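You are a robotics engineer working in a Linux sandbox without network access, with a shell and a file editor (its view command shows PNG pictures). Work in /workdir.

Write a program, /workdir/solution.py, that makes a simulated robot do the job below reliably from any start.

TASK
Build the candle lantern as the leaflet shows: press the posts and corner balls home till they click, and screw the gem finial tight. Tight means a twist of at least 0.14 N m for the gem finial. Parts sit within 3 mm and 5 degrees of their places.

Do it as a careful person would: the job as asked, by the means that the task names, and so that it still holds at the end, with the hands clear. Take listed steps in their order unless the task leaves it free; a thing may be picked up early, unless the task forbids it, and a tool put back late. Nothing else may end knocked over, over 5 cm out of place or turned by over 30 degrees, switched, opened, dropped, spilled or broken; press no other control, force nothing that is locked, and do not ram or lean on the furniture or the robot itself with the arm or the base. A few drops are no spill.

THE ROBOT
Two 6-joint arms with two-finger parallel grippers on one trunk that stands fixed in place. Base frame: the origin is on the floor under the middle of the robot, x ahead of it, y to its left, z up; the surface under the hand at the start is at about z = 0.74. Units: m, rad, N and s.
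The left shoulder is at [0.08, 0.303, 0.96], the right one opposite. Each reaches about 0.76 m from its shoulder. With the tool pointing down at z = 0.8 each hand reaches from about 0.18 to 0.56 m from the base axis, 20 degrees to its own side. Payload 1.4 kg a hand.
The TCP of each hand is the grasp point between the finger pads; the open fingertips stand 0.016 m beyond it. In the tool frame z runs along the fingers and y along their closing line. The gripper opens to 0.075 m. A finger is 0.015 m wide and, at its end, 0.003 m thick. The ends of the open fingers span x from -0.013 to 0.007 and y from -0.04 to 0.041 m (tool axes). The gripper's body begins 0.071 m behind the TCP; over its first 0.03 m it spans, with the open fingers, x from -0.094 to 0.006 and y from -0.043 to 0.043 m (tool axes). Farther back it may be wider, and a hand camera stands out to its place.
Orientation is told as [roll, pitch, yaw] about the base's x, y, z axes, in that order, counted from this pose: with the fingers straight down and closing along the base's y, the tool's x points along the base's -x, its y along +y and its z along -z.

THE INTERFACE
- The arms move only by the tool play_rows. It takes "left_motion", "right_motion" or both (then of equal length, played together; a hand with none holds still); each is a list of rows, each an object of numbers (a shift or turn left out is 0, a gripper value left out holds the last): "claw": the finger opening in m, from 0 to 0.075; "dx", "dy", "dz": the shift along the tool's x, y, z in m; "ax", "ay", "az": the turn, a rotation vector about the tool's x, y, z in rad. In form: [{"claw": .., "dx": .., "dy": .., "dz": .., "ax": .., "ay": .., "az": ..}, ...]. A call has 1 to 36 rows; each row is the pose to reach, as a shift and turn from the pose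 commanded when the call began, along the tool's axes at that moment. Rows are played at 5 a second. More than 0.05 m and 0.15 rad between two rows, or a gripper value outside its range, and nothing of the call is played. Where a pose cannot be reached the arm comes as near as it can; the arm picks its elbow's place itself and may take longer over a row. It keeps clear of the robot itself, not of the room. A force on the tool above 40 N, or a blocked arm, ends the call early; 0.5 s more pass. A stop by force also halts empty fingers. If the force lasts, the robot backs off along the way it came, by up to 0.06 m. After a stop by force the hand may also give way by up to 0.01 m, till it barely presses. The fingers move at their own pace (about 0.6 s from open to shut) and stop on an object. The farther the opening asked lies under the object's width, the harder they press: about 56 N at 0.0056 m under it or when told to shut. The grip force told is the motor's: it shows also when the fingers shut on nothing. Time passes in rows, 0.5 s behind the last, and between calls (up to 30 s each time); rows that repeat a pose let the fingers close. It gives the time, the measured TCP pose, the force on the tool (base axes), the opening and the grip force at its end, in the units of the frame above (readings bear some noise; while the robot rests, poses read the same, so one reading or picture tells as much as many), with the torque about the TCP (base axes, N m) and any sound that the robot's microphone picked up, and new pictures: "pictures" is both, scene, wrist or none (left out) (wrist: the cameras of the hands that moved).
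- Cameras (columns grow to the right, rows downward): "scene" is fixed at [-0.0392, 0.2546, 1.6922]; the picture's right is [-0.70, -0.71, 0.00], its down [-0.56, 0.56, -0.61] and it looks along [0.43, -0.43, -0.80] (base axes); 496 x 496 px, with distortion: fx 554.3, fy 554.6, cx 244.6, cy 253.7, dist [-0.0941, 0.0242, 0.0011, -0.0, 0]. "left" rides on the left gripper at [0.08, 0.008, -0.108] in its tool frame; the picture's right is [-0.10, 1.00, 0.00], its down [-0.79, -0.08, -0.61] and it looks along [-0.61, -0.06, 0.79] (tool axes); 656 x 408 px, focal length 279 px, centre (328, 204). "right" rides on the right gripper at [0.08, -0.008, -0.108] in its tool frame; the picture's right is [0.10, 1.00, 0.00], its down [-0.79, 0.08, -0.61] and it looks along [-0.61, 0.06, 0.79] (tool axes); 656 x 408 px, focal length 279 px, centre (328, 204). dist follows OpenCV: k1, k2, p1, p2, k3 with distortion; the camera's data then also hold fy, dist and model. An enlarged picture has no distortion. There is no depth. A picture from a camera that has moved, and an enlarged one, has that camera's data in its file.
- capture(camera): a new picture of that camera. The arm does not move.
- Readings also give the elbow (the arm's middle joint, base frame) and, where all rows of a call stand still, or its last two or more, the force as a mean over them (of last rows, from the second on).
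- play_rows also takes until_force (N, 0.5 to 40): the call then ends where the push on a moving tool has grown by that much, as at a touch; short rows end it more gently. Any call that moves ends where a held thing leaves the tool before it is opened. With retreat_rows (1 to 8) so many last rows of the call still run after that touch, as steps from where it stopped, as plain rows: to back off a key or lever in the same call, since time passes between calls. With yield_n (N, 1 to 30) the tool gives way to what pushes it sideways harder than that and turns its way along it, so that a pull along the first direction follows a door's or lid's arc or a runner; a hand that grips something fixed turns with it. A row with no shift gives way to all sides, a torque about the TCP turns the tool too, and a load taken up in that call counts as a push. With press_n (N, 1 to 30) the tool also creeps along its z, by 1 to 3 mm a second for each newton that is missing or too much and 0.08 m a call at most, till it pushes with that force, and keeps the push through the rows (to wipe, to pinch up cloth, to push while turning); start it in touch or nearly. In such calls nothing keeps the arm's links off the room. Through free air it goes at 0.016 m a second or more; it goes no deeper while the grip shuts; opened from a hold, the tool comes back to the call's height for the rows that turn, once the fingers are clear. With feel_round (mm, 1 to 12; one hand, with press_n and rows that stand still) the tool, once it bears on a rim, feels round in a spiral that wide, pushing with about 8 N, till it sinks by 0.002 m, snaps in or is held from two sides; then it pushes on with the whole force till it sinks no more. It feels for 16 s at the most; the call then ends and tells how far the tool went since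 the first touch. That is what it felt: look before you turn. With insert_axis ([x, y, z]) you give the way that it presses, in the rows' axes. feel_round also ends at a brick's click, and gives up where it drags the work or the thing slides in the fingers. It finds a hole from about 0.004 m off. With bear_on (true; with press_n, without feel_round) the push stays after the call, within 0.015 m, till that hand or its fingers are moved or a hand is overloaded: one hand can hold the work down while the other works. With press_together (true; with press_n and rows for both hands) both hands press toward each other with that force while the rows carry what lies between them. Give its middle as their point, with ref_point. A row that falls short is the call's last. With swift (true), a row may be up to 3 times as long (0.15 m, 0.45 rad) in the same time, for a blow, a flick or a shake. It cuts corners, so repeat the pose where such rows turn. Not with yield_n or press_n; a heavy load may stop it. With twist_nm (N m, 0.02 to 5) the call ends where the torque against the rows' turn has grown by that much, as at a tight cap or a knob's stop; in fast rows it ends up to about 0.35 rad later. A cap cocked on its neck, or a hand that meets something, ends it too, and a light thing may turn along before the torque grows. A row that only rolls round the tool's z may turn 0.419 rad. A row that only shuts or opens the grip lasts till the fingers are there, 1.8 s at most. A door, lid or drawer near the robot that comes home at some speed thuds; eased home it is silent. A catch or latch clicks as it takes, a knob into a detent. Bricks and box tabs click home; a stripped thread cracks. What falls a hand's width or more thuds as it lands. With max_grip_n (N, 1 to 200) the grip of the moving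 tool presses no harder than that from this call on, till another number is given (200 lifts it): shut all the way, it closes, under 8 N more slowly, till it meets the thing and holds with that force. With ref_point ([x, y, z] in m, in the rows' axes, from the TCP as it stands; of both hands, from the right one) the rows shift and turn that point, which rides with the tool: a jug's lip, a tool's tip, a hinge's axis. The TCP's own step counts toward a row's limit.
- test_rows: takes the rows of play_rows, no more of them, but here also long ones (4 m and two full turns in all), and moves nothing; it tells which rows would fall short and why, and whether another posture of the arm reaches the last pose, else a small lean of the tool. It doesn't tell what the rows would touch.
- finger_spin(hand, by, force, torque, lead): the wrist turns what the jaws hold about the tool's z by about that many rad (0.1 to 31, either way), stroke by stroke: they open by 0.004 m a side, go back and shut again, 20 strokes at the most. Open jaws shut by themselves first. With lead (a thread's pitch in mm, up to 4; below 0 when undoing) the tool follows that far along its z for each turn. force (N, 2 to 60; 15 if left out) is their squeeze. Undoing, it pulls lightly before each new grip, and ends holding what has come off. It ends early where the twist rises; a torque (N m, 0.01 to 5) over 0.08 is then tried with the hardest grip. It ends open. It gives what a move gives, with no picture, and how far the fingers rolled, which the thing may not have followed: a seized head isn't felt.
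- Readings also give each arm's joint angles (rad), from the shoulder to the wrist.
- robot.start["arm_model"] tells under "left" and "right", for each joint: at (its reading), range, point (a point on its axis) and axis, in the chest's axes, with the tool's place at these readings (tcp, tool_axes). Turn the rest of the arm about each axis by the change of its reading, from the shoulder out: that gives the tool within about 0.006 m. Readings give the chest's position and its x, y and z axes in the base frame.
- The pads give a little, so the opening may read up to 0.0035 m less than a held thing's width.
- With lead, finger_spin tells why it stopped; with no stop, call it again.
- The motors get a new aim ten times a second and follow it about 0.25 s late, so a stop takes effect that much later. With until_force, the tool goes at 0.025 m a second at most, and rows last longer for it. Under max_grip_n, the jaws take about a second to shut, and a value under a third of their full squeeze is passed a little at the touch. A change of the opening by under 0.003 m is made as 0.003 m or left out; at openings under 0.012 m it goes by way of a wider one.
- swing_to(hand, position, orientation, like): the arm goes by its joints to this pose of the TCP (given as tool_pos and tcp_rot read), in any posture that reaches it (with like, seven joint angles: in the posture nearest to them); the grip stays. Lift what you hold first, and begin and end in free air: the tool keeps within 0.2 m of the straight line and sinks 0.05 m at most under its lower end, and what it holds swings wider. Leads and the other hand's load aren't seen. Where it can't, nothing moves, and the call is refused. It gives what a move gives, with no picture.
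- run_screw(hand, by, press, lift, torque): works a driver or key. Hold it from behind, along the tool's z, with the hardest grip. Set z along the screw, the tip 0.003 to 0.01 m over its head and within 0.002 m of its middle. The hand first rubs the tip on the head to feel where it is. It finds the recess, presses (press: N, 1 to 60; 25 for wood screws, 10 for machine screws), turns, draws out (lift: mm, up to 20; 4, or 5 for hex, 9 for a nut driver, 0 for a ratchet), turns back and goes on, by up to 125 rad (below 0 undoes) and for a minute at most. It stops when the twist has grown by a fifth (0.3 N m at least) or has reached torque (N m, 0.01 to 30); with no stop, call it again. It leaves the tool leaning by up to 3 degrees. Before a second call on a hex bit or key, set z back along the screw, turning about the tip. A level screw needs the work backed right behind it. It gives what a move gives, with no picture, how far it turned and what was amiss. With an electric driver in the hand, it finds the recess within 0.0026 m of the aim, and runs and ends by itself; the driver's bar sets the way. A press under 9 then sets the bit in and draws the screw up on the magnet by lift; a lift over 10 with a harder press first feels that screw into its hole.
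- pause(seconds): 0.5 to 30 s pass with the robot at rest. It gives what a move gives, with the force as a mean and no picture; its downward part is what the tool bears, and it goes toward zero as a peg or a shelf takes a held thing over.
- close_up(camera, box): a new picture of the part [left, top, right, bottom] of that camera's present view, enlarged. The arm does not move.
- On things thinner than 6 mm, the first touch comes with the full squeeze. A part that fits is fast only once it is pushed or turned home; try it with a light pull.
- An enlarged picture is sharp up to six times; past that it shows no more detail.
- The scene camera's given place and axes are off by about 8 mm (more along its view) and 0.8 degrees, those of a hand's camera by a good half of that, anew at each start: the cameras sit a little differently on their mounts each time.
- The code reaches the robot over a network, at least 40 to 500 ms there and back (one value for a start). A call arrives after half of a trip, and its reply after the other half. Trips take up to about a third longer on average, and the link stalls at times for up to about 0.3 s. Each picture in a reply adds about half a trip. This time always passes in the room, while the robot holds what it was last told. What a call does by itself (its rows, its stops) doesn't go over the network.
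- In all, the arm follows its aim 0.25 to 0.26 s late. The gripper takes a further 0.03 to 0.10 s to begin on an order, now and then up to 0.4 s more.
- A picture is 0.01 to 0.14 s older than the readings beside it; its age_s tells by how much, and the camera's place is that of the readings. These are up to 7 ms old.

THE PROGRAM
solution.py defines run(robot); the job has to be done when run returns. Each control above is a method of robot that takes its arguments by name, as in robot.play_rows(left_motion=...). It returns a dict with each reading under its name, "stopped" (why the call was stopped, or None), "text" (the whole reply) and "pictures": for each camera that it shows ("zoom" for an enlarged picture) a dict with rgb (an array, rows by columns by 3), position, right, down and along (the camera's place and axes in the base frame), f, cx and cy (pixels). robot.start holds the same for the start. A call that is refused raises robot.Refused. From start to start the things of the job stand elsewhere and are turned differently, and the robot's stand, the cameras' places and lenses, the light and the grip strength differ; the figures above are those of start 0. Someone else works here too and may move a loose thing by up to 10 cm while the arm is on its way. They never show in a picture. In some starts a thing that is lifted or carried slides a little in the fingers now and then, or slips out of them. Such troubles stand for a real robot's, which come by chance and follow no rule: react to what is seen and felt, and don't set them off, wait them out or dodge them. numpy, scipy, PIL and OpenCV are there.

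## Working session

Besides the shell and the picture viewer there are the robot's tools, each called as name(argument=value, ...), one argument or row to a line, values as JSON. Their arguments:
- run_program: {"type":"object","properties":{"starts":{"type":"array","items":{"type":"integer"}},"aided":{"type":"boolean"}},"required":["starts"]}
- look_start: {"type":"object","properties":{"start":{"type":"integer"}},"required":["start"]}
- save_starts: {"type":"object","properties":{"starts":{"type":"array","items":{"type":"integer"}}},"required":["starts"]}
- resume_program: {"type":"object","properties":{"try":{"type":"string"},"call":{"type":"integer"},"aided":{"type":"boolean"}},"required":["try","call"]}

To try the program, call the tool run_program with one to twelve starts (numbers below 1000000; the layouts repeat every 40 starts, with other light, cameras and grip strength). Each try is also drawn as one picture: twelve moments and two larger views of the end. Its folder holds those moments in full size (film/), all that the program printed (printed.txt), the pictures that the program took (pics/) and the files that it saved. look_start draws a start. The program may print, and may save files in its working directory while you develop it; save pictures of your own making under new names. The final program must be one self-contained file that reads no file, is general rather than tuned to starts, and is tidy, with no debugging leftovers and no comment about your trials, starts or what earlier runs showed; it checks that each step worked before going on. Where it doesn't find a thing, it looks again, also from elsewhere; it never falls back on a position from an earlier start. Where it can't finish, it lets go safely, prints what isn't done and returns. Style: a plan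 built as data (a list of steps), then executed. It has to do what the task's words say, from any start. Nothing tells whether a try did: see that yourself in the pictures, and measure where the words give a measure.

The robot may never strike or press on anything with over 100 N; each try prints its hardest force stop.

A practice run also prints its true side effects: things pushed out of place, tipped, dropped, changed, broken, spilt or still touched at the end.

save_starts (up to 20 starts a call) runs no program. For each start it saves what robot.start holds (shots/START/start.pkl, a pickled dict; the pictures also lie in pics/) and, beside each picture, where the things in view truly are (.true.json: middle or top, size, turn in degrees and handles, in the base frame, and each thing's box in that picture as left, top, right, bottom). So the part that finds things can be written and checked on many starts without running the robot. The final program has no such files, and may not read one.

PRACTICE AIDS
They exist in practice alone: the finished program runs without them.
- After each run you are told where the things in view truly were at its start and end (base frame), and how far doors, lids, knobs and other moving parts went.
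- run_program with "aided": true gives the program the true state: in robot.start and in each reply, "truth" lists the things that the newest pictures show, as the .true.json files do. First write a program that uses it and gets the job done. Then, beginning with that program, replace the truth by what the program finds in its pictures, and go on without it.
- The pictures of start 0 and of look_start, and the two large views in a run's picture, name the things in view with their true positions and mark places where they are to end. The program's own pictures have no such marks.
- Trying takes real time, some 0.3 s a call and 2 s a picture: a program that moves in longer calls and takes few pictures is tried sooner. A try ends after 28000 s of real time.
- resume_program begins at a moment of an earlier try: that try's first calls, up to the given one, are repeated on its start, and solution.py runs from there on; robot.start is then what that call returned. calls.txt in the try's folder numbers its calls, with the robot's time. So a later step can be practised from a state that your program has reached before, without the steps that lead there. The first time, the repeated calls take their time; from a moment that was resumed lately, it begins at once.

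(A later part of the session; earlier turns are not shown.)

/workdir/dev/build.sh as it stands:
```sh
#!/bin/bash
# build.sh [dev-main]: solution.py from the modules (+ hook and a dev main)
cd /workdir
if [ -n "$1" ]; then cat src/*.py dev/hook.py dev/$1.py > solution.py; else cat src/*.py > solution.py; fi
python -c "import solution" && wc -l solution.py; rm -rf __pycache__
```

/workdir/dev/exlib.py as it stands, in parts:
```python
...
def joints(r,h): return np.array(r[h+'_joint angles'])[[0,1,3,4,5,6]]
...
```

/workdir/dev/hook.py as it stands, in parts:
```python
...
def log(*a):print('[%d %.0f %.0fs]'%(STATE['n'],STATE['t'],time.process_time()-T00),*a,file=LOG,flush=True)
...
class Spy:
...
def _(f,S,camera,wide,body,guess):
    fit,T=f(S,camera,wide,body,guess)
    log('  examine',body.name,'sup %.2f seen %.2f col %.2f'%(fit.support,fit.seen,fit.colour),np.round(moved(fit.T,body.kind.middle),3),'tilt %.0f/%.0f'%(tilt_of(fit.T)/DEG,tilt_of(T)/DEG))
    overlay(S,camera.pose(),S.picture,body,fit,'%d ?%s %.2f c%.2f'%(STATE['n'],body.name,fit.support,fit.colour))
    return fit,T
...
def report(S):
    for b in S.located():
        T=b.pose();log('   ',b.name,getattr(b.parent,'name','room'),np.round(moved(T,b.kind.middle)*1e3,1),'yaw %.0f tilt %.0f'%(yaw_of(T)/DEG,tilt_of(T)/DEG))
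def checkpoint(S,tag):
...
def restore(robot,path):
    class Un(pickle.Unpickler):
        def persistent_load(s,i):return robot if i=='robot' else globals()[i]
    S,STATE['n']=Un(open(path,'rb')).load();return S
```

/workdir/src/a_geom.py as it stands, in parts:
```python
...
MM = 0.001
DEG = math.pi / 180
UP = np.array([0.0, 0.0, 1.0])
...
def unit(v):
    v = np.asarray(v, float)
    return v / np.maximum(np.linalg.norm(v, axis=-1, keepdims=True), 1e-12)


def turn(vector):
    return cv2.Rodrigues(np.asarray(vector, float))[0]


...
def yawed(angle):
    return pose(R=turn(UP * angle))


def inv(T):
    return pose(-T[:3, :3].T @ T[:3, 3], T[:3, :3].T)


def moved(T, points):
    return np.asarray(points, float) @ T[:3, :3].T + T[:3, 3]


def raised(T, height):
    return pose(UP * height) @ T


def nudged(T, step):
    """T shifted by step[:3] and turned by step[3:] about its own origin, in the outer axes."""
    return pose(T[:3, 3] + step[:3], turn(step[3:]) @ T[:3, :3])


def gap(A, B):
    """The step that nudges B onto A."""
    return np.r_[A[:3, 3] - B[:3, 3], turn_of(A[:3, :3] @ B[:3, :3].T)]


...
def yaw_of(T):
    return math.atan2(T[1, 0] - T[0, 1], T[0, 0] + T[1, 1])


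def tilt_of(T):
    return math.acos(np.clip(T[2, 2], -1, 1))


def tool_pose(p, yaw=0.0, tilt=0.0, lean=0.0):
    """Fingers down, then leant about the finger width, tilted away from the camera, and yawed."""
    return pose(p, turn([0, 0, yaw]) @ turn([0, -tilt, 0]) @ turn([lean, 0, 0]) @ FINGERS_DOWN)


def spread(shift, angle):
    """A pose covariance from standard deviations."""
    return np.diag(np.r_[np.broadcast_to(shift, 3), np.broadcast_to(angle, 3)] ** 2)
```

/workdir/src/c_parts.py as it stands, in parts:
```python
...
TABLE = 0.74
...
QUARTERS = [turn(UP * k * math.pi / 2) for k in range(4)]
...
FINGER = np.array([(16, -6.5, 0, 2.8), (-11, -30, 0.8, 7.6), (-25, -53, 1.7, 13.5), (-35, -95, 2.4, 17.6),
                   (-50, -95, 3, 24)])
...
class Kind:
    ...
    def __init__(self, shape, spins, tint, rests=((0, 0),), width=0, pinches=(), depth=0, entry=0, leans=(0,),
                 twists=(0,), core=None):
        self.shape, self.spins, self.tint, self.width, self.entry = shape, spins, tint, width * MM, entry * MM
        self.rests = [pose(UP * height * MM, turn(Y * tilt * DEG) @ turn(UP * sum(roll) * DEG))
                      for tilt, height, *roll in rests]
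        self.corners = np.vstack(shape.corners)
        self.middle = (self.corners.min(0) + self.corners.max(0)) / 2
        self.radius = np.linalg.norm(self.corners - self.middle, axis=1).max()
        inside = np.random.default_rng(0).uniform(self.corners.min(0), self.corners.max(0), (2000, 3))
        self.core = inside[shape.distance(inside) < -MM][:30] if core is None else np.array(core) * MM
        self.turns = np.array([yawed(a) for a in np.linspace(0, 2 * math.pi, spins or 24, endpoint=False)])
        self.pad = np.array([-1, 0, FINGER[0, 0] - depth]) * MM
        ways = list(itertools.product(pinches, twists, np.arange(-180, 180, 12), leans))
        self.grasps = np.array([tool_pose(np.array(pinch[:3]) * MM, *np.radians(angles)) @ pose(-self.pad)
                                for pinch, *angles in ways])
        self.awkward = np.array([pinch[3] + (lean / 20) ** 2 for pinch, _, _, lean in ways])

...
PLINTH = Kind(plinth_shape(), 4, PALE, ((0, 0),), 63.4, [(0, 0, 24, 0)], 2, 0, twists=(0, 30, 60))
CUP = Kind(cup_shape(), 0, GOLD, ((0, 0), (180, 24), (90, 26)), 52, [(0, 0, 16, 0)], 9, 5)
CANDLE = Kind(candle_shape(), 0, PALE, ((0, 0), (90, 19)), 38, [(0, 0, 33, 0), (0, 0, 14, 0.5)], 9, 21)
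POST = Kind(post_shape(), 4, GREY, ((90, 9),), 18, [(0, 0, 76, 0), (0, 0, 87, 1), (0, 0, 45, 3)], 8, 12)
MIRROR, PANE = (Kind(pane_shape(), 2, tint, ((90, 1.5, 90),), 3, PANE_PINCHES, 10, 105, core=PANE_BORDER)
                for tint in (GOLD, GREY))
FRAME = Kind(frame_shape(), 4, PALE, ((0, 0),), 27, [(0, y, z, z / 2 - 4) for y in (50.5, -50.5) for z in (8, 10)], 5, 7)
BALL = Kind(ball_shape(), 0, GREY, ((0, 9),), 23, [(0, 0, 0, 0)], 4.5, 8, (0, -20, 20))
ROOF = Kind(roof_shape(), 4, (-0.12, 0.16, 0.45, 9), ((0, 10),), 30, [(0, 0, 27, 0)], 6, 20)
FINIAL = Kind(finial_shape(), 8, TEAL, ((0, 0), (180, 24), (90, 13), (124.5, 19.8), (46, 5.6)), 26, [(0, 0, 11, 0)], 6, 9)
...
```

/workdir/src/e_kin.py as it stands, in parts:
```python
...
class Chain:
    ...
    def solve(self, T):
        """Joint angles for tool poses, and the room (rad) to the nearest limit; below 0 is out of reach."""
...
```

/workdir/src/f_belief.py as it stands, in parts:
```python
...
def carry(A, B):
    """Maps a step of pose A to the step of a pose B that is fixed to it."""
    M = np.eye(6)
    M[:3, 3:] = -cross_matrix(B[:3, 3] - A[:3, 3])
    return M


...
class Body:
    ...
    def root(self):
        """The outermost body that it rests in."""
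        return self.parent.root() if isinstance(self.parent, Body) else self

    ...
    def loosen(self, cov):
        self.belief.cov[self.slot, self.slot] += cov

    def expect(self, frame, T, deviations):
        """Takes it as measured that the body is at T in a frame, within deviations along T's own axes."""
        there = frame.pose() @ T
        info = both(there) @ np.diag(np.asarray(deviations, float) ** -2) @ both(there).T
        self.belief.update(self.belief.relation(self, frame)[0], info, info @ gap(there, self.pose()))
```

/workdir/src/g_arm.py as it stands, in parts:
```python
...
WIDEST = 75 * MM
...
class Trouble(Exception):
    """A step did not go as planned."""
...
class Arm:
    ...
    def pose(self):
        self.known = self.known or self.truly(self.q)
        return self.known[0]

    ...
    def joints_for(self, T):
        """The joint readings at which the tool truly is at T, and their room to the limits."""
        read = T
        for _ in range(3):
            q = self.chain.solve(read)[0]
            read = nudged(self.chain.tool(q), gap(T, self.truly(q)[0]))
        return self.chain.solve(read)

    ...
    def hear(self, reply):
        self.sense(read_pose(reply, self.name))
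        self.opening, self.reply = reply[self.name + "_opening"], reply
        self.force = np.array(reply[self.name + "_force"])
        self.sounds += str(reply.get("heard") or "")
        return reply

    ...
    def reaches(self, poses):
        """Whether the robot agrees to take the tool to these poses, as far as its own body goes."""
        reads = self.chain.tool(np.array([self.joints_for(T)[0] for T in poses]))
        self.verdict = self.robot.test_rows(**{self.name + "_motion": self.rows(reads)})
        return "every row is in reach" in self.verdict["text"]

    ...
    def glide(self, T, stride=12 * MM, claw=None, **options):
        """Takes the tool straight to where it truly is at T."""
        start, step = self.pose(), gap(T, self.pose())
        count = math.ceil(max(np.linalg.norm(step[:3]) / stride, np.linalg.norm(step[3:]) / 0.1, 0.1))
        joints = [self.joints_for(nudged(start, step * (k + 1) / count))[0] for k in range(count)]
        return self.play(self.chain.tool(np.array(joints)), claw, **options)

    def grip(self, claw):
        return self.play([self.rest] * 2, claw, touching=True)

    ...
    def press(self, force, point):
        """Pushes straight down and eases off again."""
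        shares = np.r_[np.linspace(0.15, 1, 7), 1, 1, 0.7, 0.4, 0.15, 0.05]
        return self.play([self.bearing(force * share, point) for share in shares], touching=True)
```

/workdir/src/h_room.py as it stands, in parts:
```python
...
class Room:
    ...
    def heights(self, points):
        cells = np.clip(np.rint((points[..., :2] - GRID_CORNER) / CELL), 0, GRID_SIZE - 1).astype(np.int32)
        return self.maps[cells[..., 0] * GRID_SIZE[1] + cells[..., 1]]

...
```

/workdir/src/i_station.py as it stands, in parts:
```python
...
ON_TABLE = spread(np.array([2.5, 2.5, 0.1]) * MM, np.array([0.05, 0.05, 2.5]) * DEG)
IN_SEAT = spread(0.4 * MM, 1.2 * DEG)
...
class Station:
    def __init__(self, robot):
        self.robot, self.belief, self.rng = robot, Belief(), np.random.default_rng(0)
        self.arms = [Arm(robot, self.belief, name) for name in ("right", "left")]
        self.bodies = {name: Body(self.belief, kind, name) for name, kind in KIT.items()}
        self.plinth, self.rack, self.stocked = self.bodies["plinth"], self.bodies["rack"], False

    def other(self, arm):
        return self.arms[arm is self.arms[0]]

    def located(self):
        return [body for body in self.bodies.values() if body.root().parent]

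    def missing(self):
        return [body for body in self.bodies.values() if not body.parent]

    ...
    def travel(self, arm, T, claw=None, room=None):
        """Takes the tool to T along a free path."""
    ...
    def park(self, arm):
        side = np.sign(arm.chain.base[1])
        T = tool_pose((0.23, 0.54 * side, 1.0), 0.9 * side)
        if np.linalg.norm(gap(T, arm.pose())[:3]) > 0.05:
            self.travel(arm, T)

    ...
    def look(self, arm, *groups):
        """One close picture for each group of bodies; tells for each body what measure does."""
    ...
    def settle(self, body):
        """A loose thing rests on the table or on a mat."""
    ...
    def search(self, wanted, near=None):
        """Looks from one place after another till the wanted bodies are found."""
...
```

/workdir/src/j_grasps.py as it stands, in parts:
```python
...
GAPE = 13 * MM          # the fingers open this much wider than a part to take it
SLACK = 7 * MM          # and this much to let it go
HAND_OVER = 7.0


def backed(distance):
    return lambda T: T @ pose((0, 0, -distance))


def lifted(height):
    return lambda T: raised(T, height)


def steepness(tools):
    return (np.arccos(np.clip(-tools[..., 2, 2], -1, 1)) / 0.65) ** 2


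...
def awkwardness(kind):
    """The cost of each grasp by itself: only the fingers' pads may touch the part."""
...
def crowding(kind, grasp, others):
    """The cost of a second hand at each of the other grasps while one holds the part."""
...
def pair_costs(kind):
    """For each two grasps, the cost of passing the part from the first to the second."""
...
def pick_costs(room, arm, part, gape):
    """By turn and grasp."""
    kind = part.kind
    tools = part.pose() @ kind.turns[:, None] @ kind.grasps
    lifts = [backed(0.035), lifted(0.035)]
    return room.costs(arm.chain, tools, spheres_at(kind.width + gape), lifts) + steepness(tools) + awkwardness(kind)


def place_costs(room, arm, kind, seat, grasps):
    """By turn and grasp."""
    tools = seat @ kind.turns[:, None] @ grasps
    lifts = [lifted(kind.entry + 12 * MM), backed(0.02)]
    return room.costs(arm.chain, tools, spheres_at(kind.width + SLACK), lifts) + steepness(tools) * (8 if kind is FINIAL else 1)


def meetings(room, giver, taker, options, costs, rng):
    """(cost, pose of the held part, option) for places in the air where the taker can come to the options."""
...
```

```bash
cd /workdir && cat > src/k_skills.py <<'EOF'


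# ---------------------------------------------------------------------------
# Handling the parts
# ---------------------------------------------------------------------------

class Handler(Station):
    def steer(self, arm, goal, point=(0, 0, 0), within=(1, 1, 2), stride=8 * MM):
        """Brings the tool to a pose in free air, till a point that rides with it is within so many mm of its place."""
        aim = goal
        for _ in range(4):
            if arm.glide(aim, stride):
                raise Trouble(f"the {arm.name} hand was stopped ({arm.reply['stopped']})")
            miss = moved(goal, point) - moved(arm.pose(), point)
            close = np.abs(miss) < np.array(within) * MM
            if close.all() or np.linalg.norm(miss) > 8 * MM:
                return
            aim = pose(-miss * np.where(close, 1, 0.15)) @ goal

    def lose(self, part):
        """Forgets where a part is, but for the place around which to search."""
        if part.parent in self.arms:
            part.parent.held = None
        self.last_seen, part.parent = moved(part.pose(), part.kind.middle), None
        raise Trouble(f"the {part.name} is not where it should be")

    def approach(self, arm, part, grasp, gape):
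        """Comes up to a part with open fingers, looking on the way."""
        planned, far = part.pose() @ grasp, standoff(part.kind, grasp)
        self.travel(arm, backed(far)(planned), min(part.kind.width + gape, WIDEST))
        for distance in (far - 14 * MM, 0):
            seen = self.look(arm, [part], [arm])[part]
            shift = gap(part.pose() @ grasp, planned)
            if not seen and part.parent not in self.arms:
                arm.glide(backed(far)(planned))
                self.lose(part)
            if np.linalg.norm(shift[:3]) > 15 * MM or np.linalg.norm(shift[3:]) > 14 * DEG:
                arm.glide(backed(far)(planned))
                raise Trouble(f"the {part.name} lies otherwise than it seemed")
            self.steer(arm, backed(distance)(part.pose() @ grasp), within=(1.2, 1.2, 1.5 if distance == 0 else 3))

    def close(self, arm, part, grasp):
        """Shuts the fingers on a part, which they centre and square up between them."""
        kind = part.kind
        arm.grip(0)
        if not -4.5 * MM < arm.opening - kind.width < 2.5 * MM:
            arm.grip(kind.width + GAPE)
            arm.glide(backed(standoff(kind, grasp))(arm.pose()))
            part.loosen(4 * part.play)
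            raise Trouble(f"the fingers did not get hold of the {part.name}")
        pinch = grasp @ pose(kind.pad)
        step = gap(inv(arm.pose()) @ part.pose() @ pinch, pose(kind.pad)) * (1, 0, 1, kind is BALL, 1, kind is BALL)
        T = nudged(pose(kind.pad), step) @ inv(pinch)
        lever = carry(pose(kind.pad), T)
        cov, play = (lever @ spread(np.array(shifts) * MM, np.array(turns) * DEG) @ lever.T for shifts, turns in (
            ((1.2, 0.3, 1.2), (8, 8, 8) if kind is BALL else (1, 2.5, 1)), ((1.5, 0.2, 1.5), (0.7, 3, 0.7))))
        part.put(arm, T, cov, play)
        arm.held = part

    def check_hold(self, arm):
        """Looks at what the hand holds: it may have slid in the fingers, or out of them."""
        part = arm.held
        part.loosen(0.05 * part.play)
        if arm.opening < part.kind.width - 5 * MM:
            self.lose(part)
        if not self.look(arm, [part])[part]:
            part.loosen(16 * part.play)
            if not self.look(arm, [part])[part] and part.kind.width < 5 * MM:
                self.lose(part)

    def pick(self, arm, part, grasp, gape):
        self.approach(arm, part, grasp, gape)
        self.close(arm, part, grasp)
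        arm.glide(raised(arm.pose(), 0.035), 6 * MM)
        self.check_hold(arm)

    def let_go(self, arm, gape=SLACK):
        """Opens the fingers and draws the hand back from the part."""
        part = arm.held
        distance, arm.held = standoff(part.kind, inv(part.T)), None
        arm.grip(part.kind.width + gape)
        way = -arm.pose()[:3, 2] + (UP if gape == SLACK else 0)
        arm.glide(pose(unit(way) * distance) @ arm.pose(), 8 * MM)

    def meet(self, giver, options, costs):
        """Brings the held part to where the other hand can come to one of the options, and tells which."""
        taker, part = self.other(giver), giver.held
        for _, place, option in meetings(self.room(), giver, taker, options, costs, self.rng):
            if giver.reaches([place @ inv(part.T)]):
                self.park(taker)
                self.travel(giver, place @ inv(part.T))
                self.check_hold(giver)
                return option
        raise Trouble(f"the hands cannot meet at the {part.name}")

    def hand_over(self, giver, values):
        """Passes the held part to the other hand, in the grasp of least value."""
        taker, part, kind = self.other(giver), giver.held, giver.held.kind
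        options = (kind.turns[::1 if kind.spins else 2, None] @ kind.grasps).reshape(-1, 4, 4)
        costs = np.tile(values + awkwardness(kind), len(options) // len(values))
        usable = costs < NEVER
        costs[usable] += crowding(kind, inv(part.T), options[usable])
        grasp = self.meet(giver, options, costs)
        self.approach(taker, part, grasp, GAPE)
        distance = standoff(kind, inv(part.T))
        self.close(taker, part, grasp)
        giver.held = None
        giver.grip(kind.width + GAPE)
        giver.glide(backed(distance)(giver.pose()), 8 * MM)
        self.look(giver, [part])
        self.check_hold(taker)

    def inspect(self, arm):
        """Shows the underside of the held part to the other hand's camera."""
        viewer, part = self.other(arm), arm.held
        ways = itertools.product(np.arange(0, 2 * math.pi, 0.5), (0.45, 0.65))
        options = np.array([backed(0.04)(tool_pose((0, 0, 0), yaw, math.pi - tilt)) for yaw, tilt in ways])
        option = self.meet(arm, options, crowding(part.kind, inv(part.T), options))
        self.travel(viewer, part.pose() @ option, 30 * MM)
        return self.look(viewer, [part])[part] and part.pose()[:3, 2] @ unit(part.pose()[:3, 3] - viewer.camera.pose()[:3, 3]) > 0.3

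    def values(self, kind, seat, hand_overs, without):
        """For each arm and grasp, the cost of getting the part into its seat from there."""
        room = self.room(without=without)
        direct = {arm: place_costs(room, arm, kind, seat, kind.grasps).min(0) for arm in self.arms}
        values = direct
        for _ in range(hand_overs):
            values = {arm: np.minimum(direct[arm], (pair_costs(kind) + values[self.other(arm)]).min(1)) for arm in self.arms}
        return values

    def fetch(self, parts, seat):
        """Picks up the one of the parts that is easiest to bring into the seat."""
        kind, room, choices = parts[0].kind, self.room(), []
        for part in parts:
            self.settle(part)
        for hand_overs, gape in ((0, GAPE), (2, GAPE), (2, SLACK)):
            if not choices or min(choice[0] for choice in choices) > (HAND_OVER + 8 if gape == GAPE else 30):
                values = self.values(kind, seat, hand_overs, parts)
                for part, arm in itertools.product(parts, self.arms):
                    costs = pick_costs(room, arm, part, gape) + values[arm] + 3 * (gape < GAPE)
                    for k, g in zip(*np.unravel_index(np.argsort(costs, axis=None)[:40], costs.shape)):
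                        if costs[k, g] < NEVER:
                            choices.append((costs[k, g], arm, part, kind.turns[k] @ kind.grasps[g], gape))
        for cost, arm, part, grasp, gape in sorted(choices, key=lambda choice: choice[0]):
            self.park(self.other(arm))
            if arm.reaches([backed(standoff(kind, grasp))(part.pose() @ grasp), part.pose() @ grasp]):
                log("FETCH", part.name, arm.name, "cost %.1f" % cost, "tilt %.0f" % (math.acos(-(part.pose() @ grasp)[2, 2]) / DEG), grasp[:3, 3] / MM)
                self.pick(arm, part, grasp, gape)
                return arm
        raise Trouble(f"no hand can take the {parts[0].name}")


# ---------------------------------------------------------------------------
# Putting the lantern together
# ---------------------------------------------------------------------------

class Fitting:
    """A part in a hand, and the seat that it is to go into."""

    def __init__(self, arm, mate, seat):
        self.arm, self.part, self.mate, self.seat = arm, arm.held, mate, seat

    def tool(self, height, aside=(0, 0)):
        """The tool pose that has the part so high over its seat."""
        return pose(np.r_[aside, height]) @ self.mate.pose() @ self.seat @ inv(self.part.T)

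    def miss(self):
        """How far the part is from its seat, as shift and turn."""
        return gap(self.part.pose(), self.mate.pose() @ self.seat)

    def point(self):
        return self.part.T[:3, 3]


class Builder(Handler):
    def __init__(self, robot):
        super().__init__(robot)
        self.seated = {}

    def line_up(self, fitting, step, aside):
        """Brings the part just over its seat, by eye."""
        arm, mate = fitting.arm, fitting.mate
        guides = [[body] for body in self.located() if body.parent is mate and body.kind is step.guide
                  and np.linalg.norm((body.T - step.seat)[:2, 3]) < 0.08]
        for attempt, height in enumerate(np.array([9, 5, 4, 4]) * MM):
            self.check_hold(arm)
            if mate is not self.belief and self.look(arm, [mate], *guides)[mate] is False:
                arm.glide(raised(arm.pose(), 0.02))
                self.lose(mate.root())
            miss = fitting.miss() - np.r_[aside, step.kind.entry, 0, 0, 0]
            log("ALIGN", miss / U)
            if np.linalg.norm(miss[:2]) > 20 * MM:
                raise Trouble(f"the seat for the {fitting.part.name} has moved")
            if attempt and np.linalg.norm(miss[:2]) < step.within and np.linalg.norm(miss[3:]) < 1.2 * DEG:
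                return
            self.steer(arm, fitting.tool(step.kind.entry + height, aside), fitting.point(),
                       (0.7 * step.within / MM, 0.7 * step.within / MM, 2.5), 5 * MM)

    def lower(self, fitting, height, aside):
        """Takes the part down to a height over its seat, or till it bears; tells how high it then is."""
        arm = fitting.arm
        for _ in range(3):
            before = fitting.miss()[2]
            stopped = arm.glide(fitting.tool(height, aside), 5 * MM, touching=True, until_force=9)
            if not stopped or before - fitting.miss()[2] < 3 * MM:
                break
        if fitting.miss()[2] > height + 3 * MM:
            arm.press(4, fitting.point())
        log("DOWN", fitting.miss() / U)
        return fitting.miss()[2]

    def insert(self, fitting, step):
        """Takes the part into the mouth of its seat, trying a little aside where it stands on the rim."""
        entry = step.kind.entry
        for attempt in range(7):
            aside = turn(UP * 2.4 * attempt)[:2, 0] * min(max(attempt - 1, 0), 3) * 0.6 * MM
            self.line_up(fitting, step, aside)
            if self.lower(fitting, max(entry - 9 * MM, -2 * MM), aside) < max(entry - 3.5 * MM, 2.5 * MM):
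                return
            self.look(fitting.arm, [fitting.part], [fitting.mate])
            fitting.arm.glide(fitting.tool(entry + 9 * MM), 5 * MM)
        raise Trouble(f"the {fitting.part.name} does not go in")

    def set_in(self, fitting, step):
        """Takes the part all the way down, and presses it home if it is one that clicks."""
        arm = fitting.arm
        if fitting.miss()[2] > 2 * MM:
            self.lower(fitting, -2 * MM, fitting.miss()[:2] * (fitting.miss()[2] < 20 * MM))
        for force in step.pushes:
            if not arm.sounds and fitting.miss()[2] < 6 * MM:
                arm.press(force, fitting.point())
                log("PUSHED", force, fitting.miss() / U, arm.sounds)
        self.look(arm, [fitting.part], *[[fitting.mate]] * (fitting.mate is not self.belief))
        log("IN", fitting.miss() / U)
        if not arm.sounds and (step.pushes or fitting.miss()[2] > 3 * MM):
            arm.glide(fitting.tool(step.kind.entry + HOVER), 6 * MM)
            raise Trouble(f"the {fitting.part.name} does not go home")

    def screw_on(self, fitting, step):
        arm = fitting.arm
        for _ in range(3):
            arm.hear(self.robot.finger_spin(hand=arm.name, by=20, force=15, torque=0.2, lead=1.0))
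            arm.rest = arm.read
            log("SPUN", fitting.miss() / U, arm.reply["text"][:600])
            self.look(arm, [fitting.part], [fitting.mate])
            log("SEEN", fitting.miss() / U)

    def release(self, fitting):
        """Lets the part go and looks whether it sits in its seat."""
        arm, part, mate = fitting.arm, fitting.part, fitting.mate
        self.let_go(arm)
        if mate is self.belief:
            part.put(mate, fitting.seat, 2 * ON_TABLE, ON_TABLE)
            return self.look(arm, [part])[part] or self.lose(part)
        part.put(mate, fitting.seat, spread(1.5 * MM, 2 * DEG), IN_SEAT)
        mate.root().loosen(0.1 * ON_TABLE)
        seen = self.look(arm, [mate], [part])[part]
        log("SEATED", seen, fitting.miss() / U)
        if seen is False:
            self.lose(part)
        if np.linalg.norm(fitting.miss()[:3]) > 4 * MM or tilt_of(inv(fitting.seat) @ part.T) > 6 * DEG and part.kind is not BALL:
            raise Trouble(f"the {part.name} does not sit in its seat")
        part.expect(mate, pose(fitting.seat[:3, 3], part.T[:3, :3]), [0.5 * MM] * 3 + [1, 1, 1])

    def fit_in(self, step, mate, seat):
        """One move towards getting a part into a seat; tells whether it is in."""
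        kind, there = step.kind, mate.pose() @ seat
        arm = next((arm for arm in self.arms if arm.held), None)
        if not arm:
            arm = self.fetch([body for body in self.located() if body.kind is kind and body not in self.seated.values()], there)
            if kind is BALL and arm.held.T[2, 2] < 0:
                log("INSPECT", self.inspect(arm), arm.held.T[:3, 2])
            return False
        self.check_hold(arm)
        costs = place_costs(self.room(), arm, kind, there, inv(arm.held.T)[None])[:, 0]
        log("PLACE costs", np.sort(costs)[:3])
        if costs.min() > HAND_OVER + 6:
            values = self.values(kind, there, 1, ())[self.other(arm)]
            if values.min() + HAND_OVER < costs.min():
                self.hand_over(arm, values)
                return False
        self.park(self.other(arm))
        for k in np.argsort(costs)[:(costs < NEVER).sum()]:
            fitting = Fitting(arm, mate, seat @ kind.turns[k])
            if arm.reaches([fitting.tool(kind.entry + HOVER), fitting.tool(0)]):
                self.travel(arm, fitting.tool(kind.entry + HOVER))
                arm.sounds = ""
                self.insert(fitting, step)
                (self.screw_on if kind is FINIAL else self.set_in)(fitting, step)
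                self.release(fitting)
                self.seated[step.name] = fitting.part
                return True
        raise Trouble(f"the {arm.held.name} cannot be brought to its seat")

    def assemble(self, step):
        return self.fit_in(step, self.bodies[step.mate], step.seat)

    def work_place(self):
        """The place for the plinth at which upright hands reach over the whole lantern with most ease."""
        here = pose(self.plinth.pose()[:3, 3] * (1, 1, 0) + TABLE * UP, yawed(yaw_of(self.plinth.pose()))[:3, :3])
        moves = np.array([(0, 0, 0)] + list(itertools.product(np.arange(0.28, 0.42, 0.01) - here[0, 3],
                                                              np.arange(-0.1, 0.101, 0.01), np.arange(-2, 3) * 12 * DEG)))
        places = np.array([nudged(here, np.r_[x, y, 0, 0, 0, yaw]) for x, y, yaw in moves])
        foot = np.array(list(itertools.product(*[np.linspace(-0.07, 0.07, 8)] * 2, (0,))))
        ground = self.room(without=[self.plinth]).heights(foot @ places[:, :3, :3].transpose(0, 2, 1) + places[:, None, :3, 3])
        costs = np.where(ground[..., 4].max(1) > TABLE + MM, NEVER, 5 + 10 * np.linalg.norm(moves * (1, 1, 0.1), axis=1))
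        costs[0] = 0
        for kind, seat in HIGH_SEATS:
            tools = places[:, None] @ raised(seat, kind.entry + HOVER) @ kind.turns @ tool_pose((0, 0, kind.top))
            source = next(body for body in self.located() if body.kind is kind).pose()[:3, 3]
            costs += np.min([np.minimum(0.012 / np.maximum(arm.chain.solve(tools)[1].max(1), 0.001) ** 2, 25)
                             + 3 * (np.linalg.norm((source - arm.chain.base)[:2]) > 0.47) for arm in self.arms], axis=0)
        log("WORK PLACE", moves[costs.argmin()], "cost %.1f, staying %.1f" % (costs.min(), costs[0]))
        return places[costs.argmin()] if costs.argmin() else None

    def bring_near(self, step):
        """Moves the plinth only if the hands would not reach well over it where it stands."""
        if self.plinth.parent is self.belief:
            self.target = self.work_place()
        return self.target is None or self.fit_in(step, self.belief, self.target)
EOF
cat > src/l_plan.py <<'EOF'


# ---------------------------------------------------------------------------
# The plan
# ---------------------------------------------------------------------------

Step = collections.namedtuple("Step", "name skill kind mate seat within pushes guide", defaults=(None, None, None, MM, (), None))


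def seat_at(x, y, z, quarter=0):
    return pose(np.array([x, y, z]) * MM, QUARTERS[quarter])


FAR_TO_NEAR = {"far left": (1, 1), "far right": (1, -1), "near left": (-1, 1), "near right": (-1, -1)}
PLAN = [
    Step("plinth within reach", Builder.bring_near, PLINTH, within=4 * MM),
    Step("cup in the ring", Builder.assemble, CUP, "plinth", seat_at(0, 0, 21)),
    Step("candle in the cup", Builder.assemble, CANDLE, "cup", seat_at(0, 0, 4)),
    *(Step(f"{corner} post", Builder.assemble, POST, "plinth", seat_at(50 * x, 50 * y, 21), pushes=(12, 20, 28))
      for corner, (x, y) in FAR_TO_NEAR.items()),
    Step("mirror pane at the back", Builder.assemble, MIRROR, "plinth", seat_at(50, 0, 21, 1), guide=POST),
    Step("left lattice pane", Builder.assemble, PANE, "plinth", seat_at(0, 50, 21), guide=POST),
    Step("right lattice pane", Builder.assemble, PANE, "plinth", seat_at(0, -50, 21), guide=POST),
    Step("front lattice pane", Builder.assemble, PANE, "plinth", seat_at(-50, 0, 21, 1), guide=POST),
    Step("top frame", Builder.assemble, FRAME, "plinth", seat_at(0, 0, 119), guide=POST),
    *(Step(f"{corner} ball", Builder.assemble, BALL, "frame", seat_at(53 * x, 53 * y, 22), pushes=(10, 18, 26))
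      for corner, (x, y) in FAR_TO_NEAR.items()),
    Step("roof", Builder.assemble, ROOF, "frame", seat_at(0, 0, 14)),
    Step("gem finial", Builder.assemble, FINIAL, "roof", seat_at(0, 0, 34), 0.6 * MM),
]
HIGH_SEATS = [(step.kind, step.seat) for step in PLAN if step.kind in (MIRROR, PANE)] + [(FINIAL, seat_at(0, 0, 180))]
EOF
python - <<'EOF'
def sub(f,a,b,n=1):
    s=open(f).read();assert a in s,(f,a);open(f,'w').write(s.replace(a,b,n))
j='src/j_grasps.py'
sub(j,'HAND_OVER = 7.0\n','HOVER = 18 * MM         # a part is brought this high over the mouth of its seat\nHAND_OVER = 7.0\n')
sub(j,'def steepness','''def standoff(kind, grasp):
    """How far back from a grasp the fingers are well clear of the part."""
    return float(np.clip(FINGER[0, 0] * MM - moved(inv(grasp), kind.corners)[:, 2].min() + 18 * MM, 35 * MM, 70 * MM))


def steepness''')
sub(j,'lifts = [backed(0.035), lifted(0.035)]','lifts = [backed(0.05), lifted(0.035)]')
sub(j,'lifts = [lifted(kind.entry + 12 * MM), backed(0.02)]','lifts = [lifted(kind.entry + HOVER), backed(0.035)]')
c='src/c_parts.py'
sub(c,"        ways = list(itertools.product(pinches, twists","        self.top = max((pinch[2] * MM for pinch in pinches), default=0) + self.pad[2]\n        ways = list(itertools.product(pinches, twists")
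sub(c,'PANE_PINCHES, 10, 105,','PANE_PINCHES, 10, 98,')
sub(c,'30, [(0, 0, 27, 0)], 6, 20)','30, [(0, 0, 27, 0)], 6, 11)')
i='src/i_station.py'
sub(i,'self.bodies["rack"], False\n','self.bodies["rack"], False\n        self.last_seen = None\n')
g='src/g_arm.py'
sub(g,'''        reads = self.chain.tool(np.array([self.joints_for(T)[0] for T in poses]))
''','''        joints = [self.joints_for(T)[0] for T in poses]
        reads = self.chain.tool(np.vstack([np.linspace(self.q, joints[0], 6)[1:-1], joints]))
''')
sub(g,'''        return "every row is in reach" in self.verdict["text"]''','''        return "every row is in reach" in self.verdict["text"]''')
EOF
grep -h "test_rows" runs/01[234]*/log.txt | cut -c1-330 | head
cat > dev/m2.py <<'EOF'
RESUME=None;UPTO=99
def run(robot):
    spy=Spy(robot)
    try:
        if RESUME:
            S=restore(spy,RESUME)
        else:
            S=Builder(spy);S.done=0
            for arm in S.arms:
                arm.grip(14*MM);S.look(arm,[arm])
            S.search(list(S.bodies.values()));report(S)
        while S.done<min(UPTO,len(PLAN)):
            step=PLAN[S.done];checkpoint(S,step.name)
            for k in range(10):
                try:
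                    if S.missing():S.search(S.missing(),S.last_seen)
                    if step.skill(S,step):break
                except Trouble as e:log('TROUBLE',e);print(step.name,':',str(e)[:90])
            else:break
            S.done+=1
        checkpoint(S,'end')
    except Exception:log(traceback.format_exc());print(traceback.format_exc()[-600:])
    report(S);print('calls',STATE['n'],'done',S.done)
EOF
dev/build.sh m2
```

```text
[5 3 1s] test_rows left hand would fall short: row 1 (row 1: joint 4 at its end (1 is at the shoulder); short by 0.046 m and 2.164 rad; another posture of the arm reaches the last pose)
2020 solution.py
```

```bash
cd /workdir && sed -i 's/seat_at(0, 0, 180)/seat_at(0, 0, 167)/' src/l_plan.py && dev/build.sh m2 && cat > dev/lg.sh <<'EOF'
#!/bin/bash
# lg.sh RUN START [from] [to] [grep -v pattern]
f=/workdir/runs/$(printf %03d $1)_start$2/log.txt; [ -f $f ] || f=$(ls /workdir/runs/$(printf %03d $1)_*/log.txt | head -1)
awk -v a=${3:-0} -v b=${4:-99999} '{if(substr($1,1,1)=="["){n=substr($1,2)+0} if(n>=a&&n<=b)print}' $f | sed -E 's/^\[([0-9]+) [0-9]+ [0-9]+s\]/\1/; s/ +/ /g; s/play_rows/pl/; s/measure/m/' | grep -Ev "${5:-^$}" | cut -c1-${W:-170}
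EOF
chmod +x dev/lg.sh
```

```text
2020 solution.py
```

run_program(
  starts=[3],
)

```text
start 3: the program ran to its end; ended at 1167 s after 1000 calls; force stops 0; side effects: lantern roof is still touched; picture: runs/018_start3/film.png
truly, at the start (base frame, m): lantern plinth middle [0.377, -0.105, 0.753], turned 30.0 degrees; mirror pane middle [0.25, 0.169, 0.797], turned -90.0 degrees; lattice pane middle [0.318, 0.169, 0.797], turned -90.0 degrees; lattice pane middle [0.386, 0.17, 0.797], turned -90.0 degrees; lattice pane middle [0.454, 0.171, 0.797], turned -90.0 degrees; candle cup middle [0.248, -0.285, 0.76], turned -147.0 degrees; battery candle middle [0.241, -0.382, 0.781], turned -22.0 degrees; top frame middle [0.39, -0.297, 0.759], turned 76.0 degrees; lantern roof middle [0.463, -0.474, 0.774], turned -89.0 degrees; grooved post middle [0.253, 0.049, 0.808], turned -90.0 degrees; grooved post middle [0.321, 0.049, 0.808], turned -90.0 degrees; grooved post middle [0.389, 0.05, 0.808], turned -90.0 degrees; grooved post middle [0.457, 0.051, 0.808], turned -90.0 degrees; gem finial middle [0.221, -0.462, 0.76], turned -90.0 degrees; corner ball middle [0.35, -0.465, 0.758], turned 141.0 degrees; corner ball middle [0.305, -0.422, 0.758], turned -80.0 degrees
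truly, at the end (base frame, m): lantern plinth middle [0.377, -0.105, 0.753], turned 30.0 degrees; mirror pane middle [0.42, -0.079, 0.809], turned -60.0 degrees; lattice pane middle [0.352, -0.061, 0.809], turned -150.0 degrees; lattice pane middle [0.403, -0.147, 0.809], turned -150.0 degrees; lattice pane middle [0.333, -0.129, 0.809], turned -59.0 degrees; candle cup middle [0.378, -0.104, 0.772], turned -97.0 degrees; battery candle middle [0.378, -0.104, 0.797], turned 111.0 degrees; top frame middle [0.376, -0.105, 0.871], turned 120.0 degrees; lantern roof middle [0.375, -0.105, 0.917], turned -60.0 degrees; grooved post middle [0.445, -0.123, 0.808], turned -149.0 degrees; grooved post middle [0.394, -0.036, 0.808], turned 119.0 degrees; grooved post middle [0.359, -0.173, 0.808], turned -150.0 degrees; grooved post middle [0.308, -0.087, 0.808], turned -151.0 degrees; gem finial middle [0.221, -0.462, 0.76], turned -90.0 degrees; corner ball middle [0.448, -0.124, 0.885], turned -50.0 degrees; corner ball middle [0.357, -0.177, 0.885], turned -105.0 degrees
front lattice pane : the pane 3 does not sit in its seat
top frame : the frame does not go home
near left ball : the ball 3 lies otherwise than it seemed
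near left ball : the hands cannot meet at the ball 1
roof : the roof does not go home
roof : the roof does not go home
roof : the roof does not go home
roof : the roof does not go home
roof : the roof does not go home
roof : the roof does not go home
roof : the roof does not go home
roof : the roof does not go home
roof : the roof does not go home
calls 1000 done 16
```

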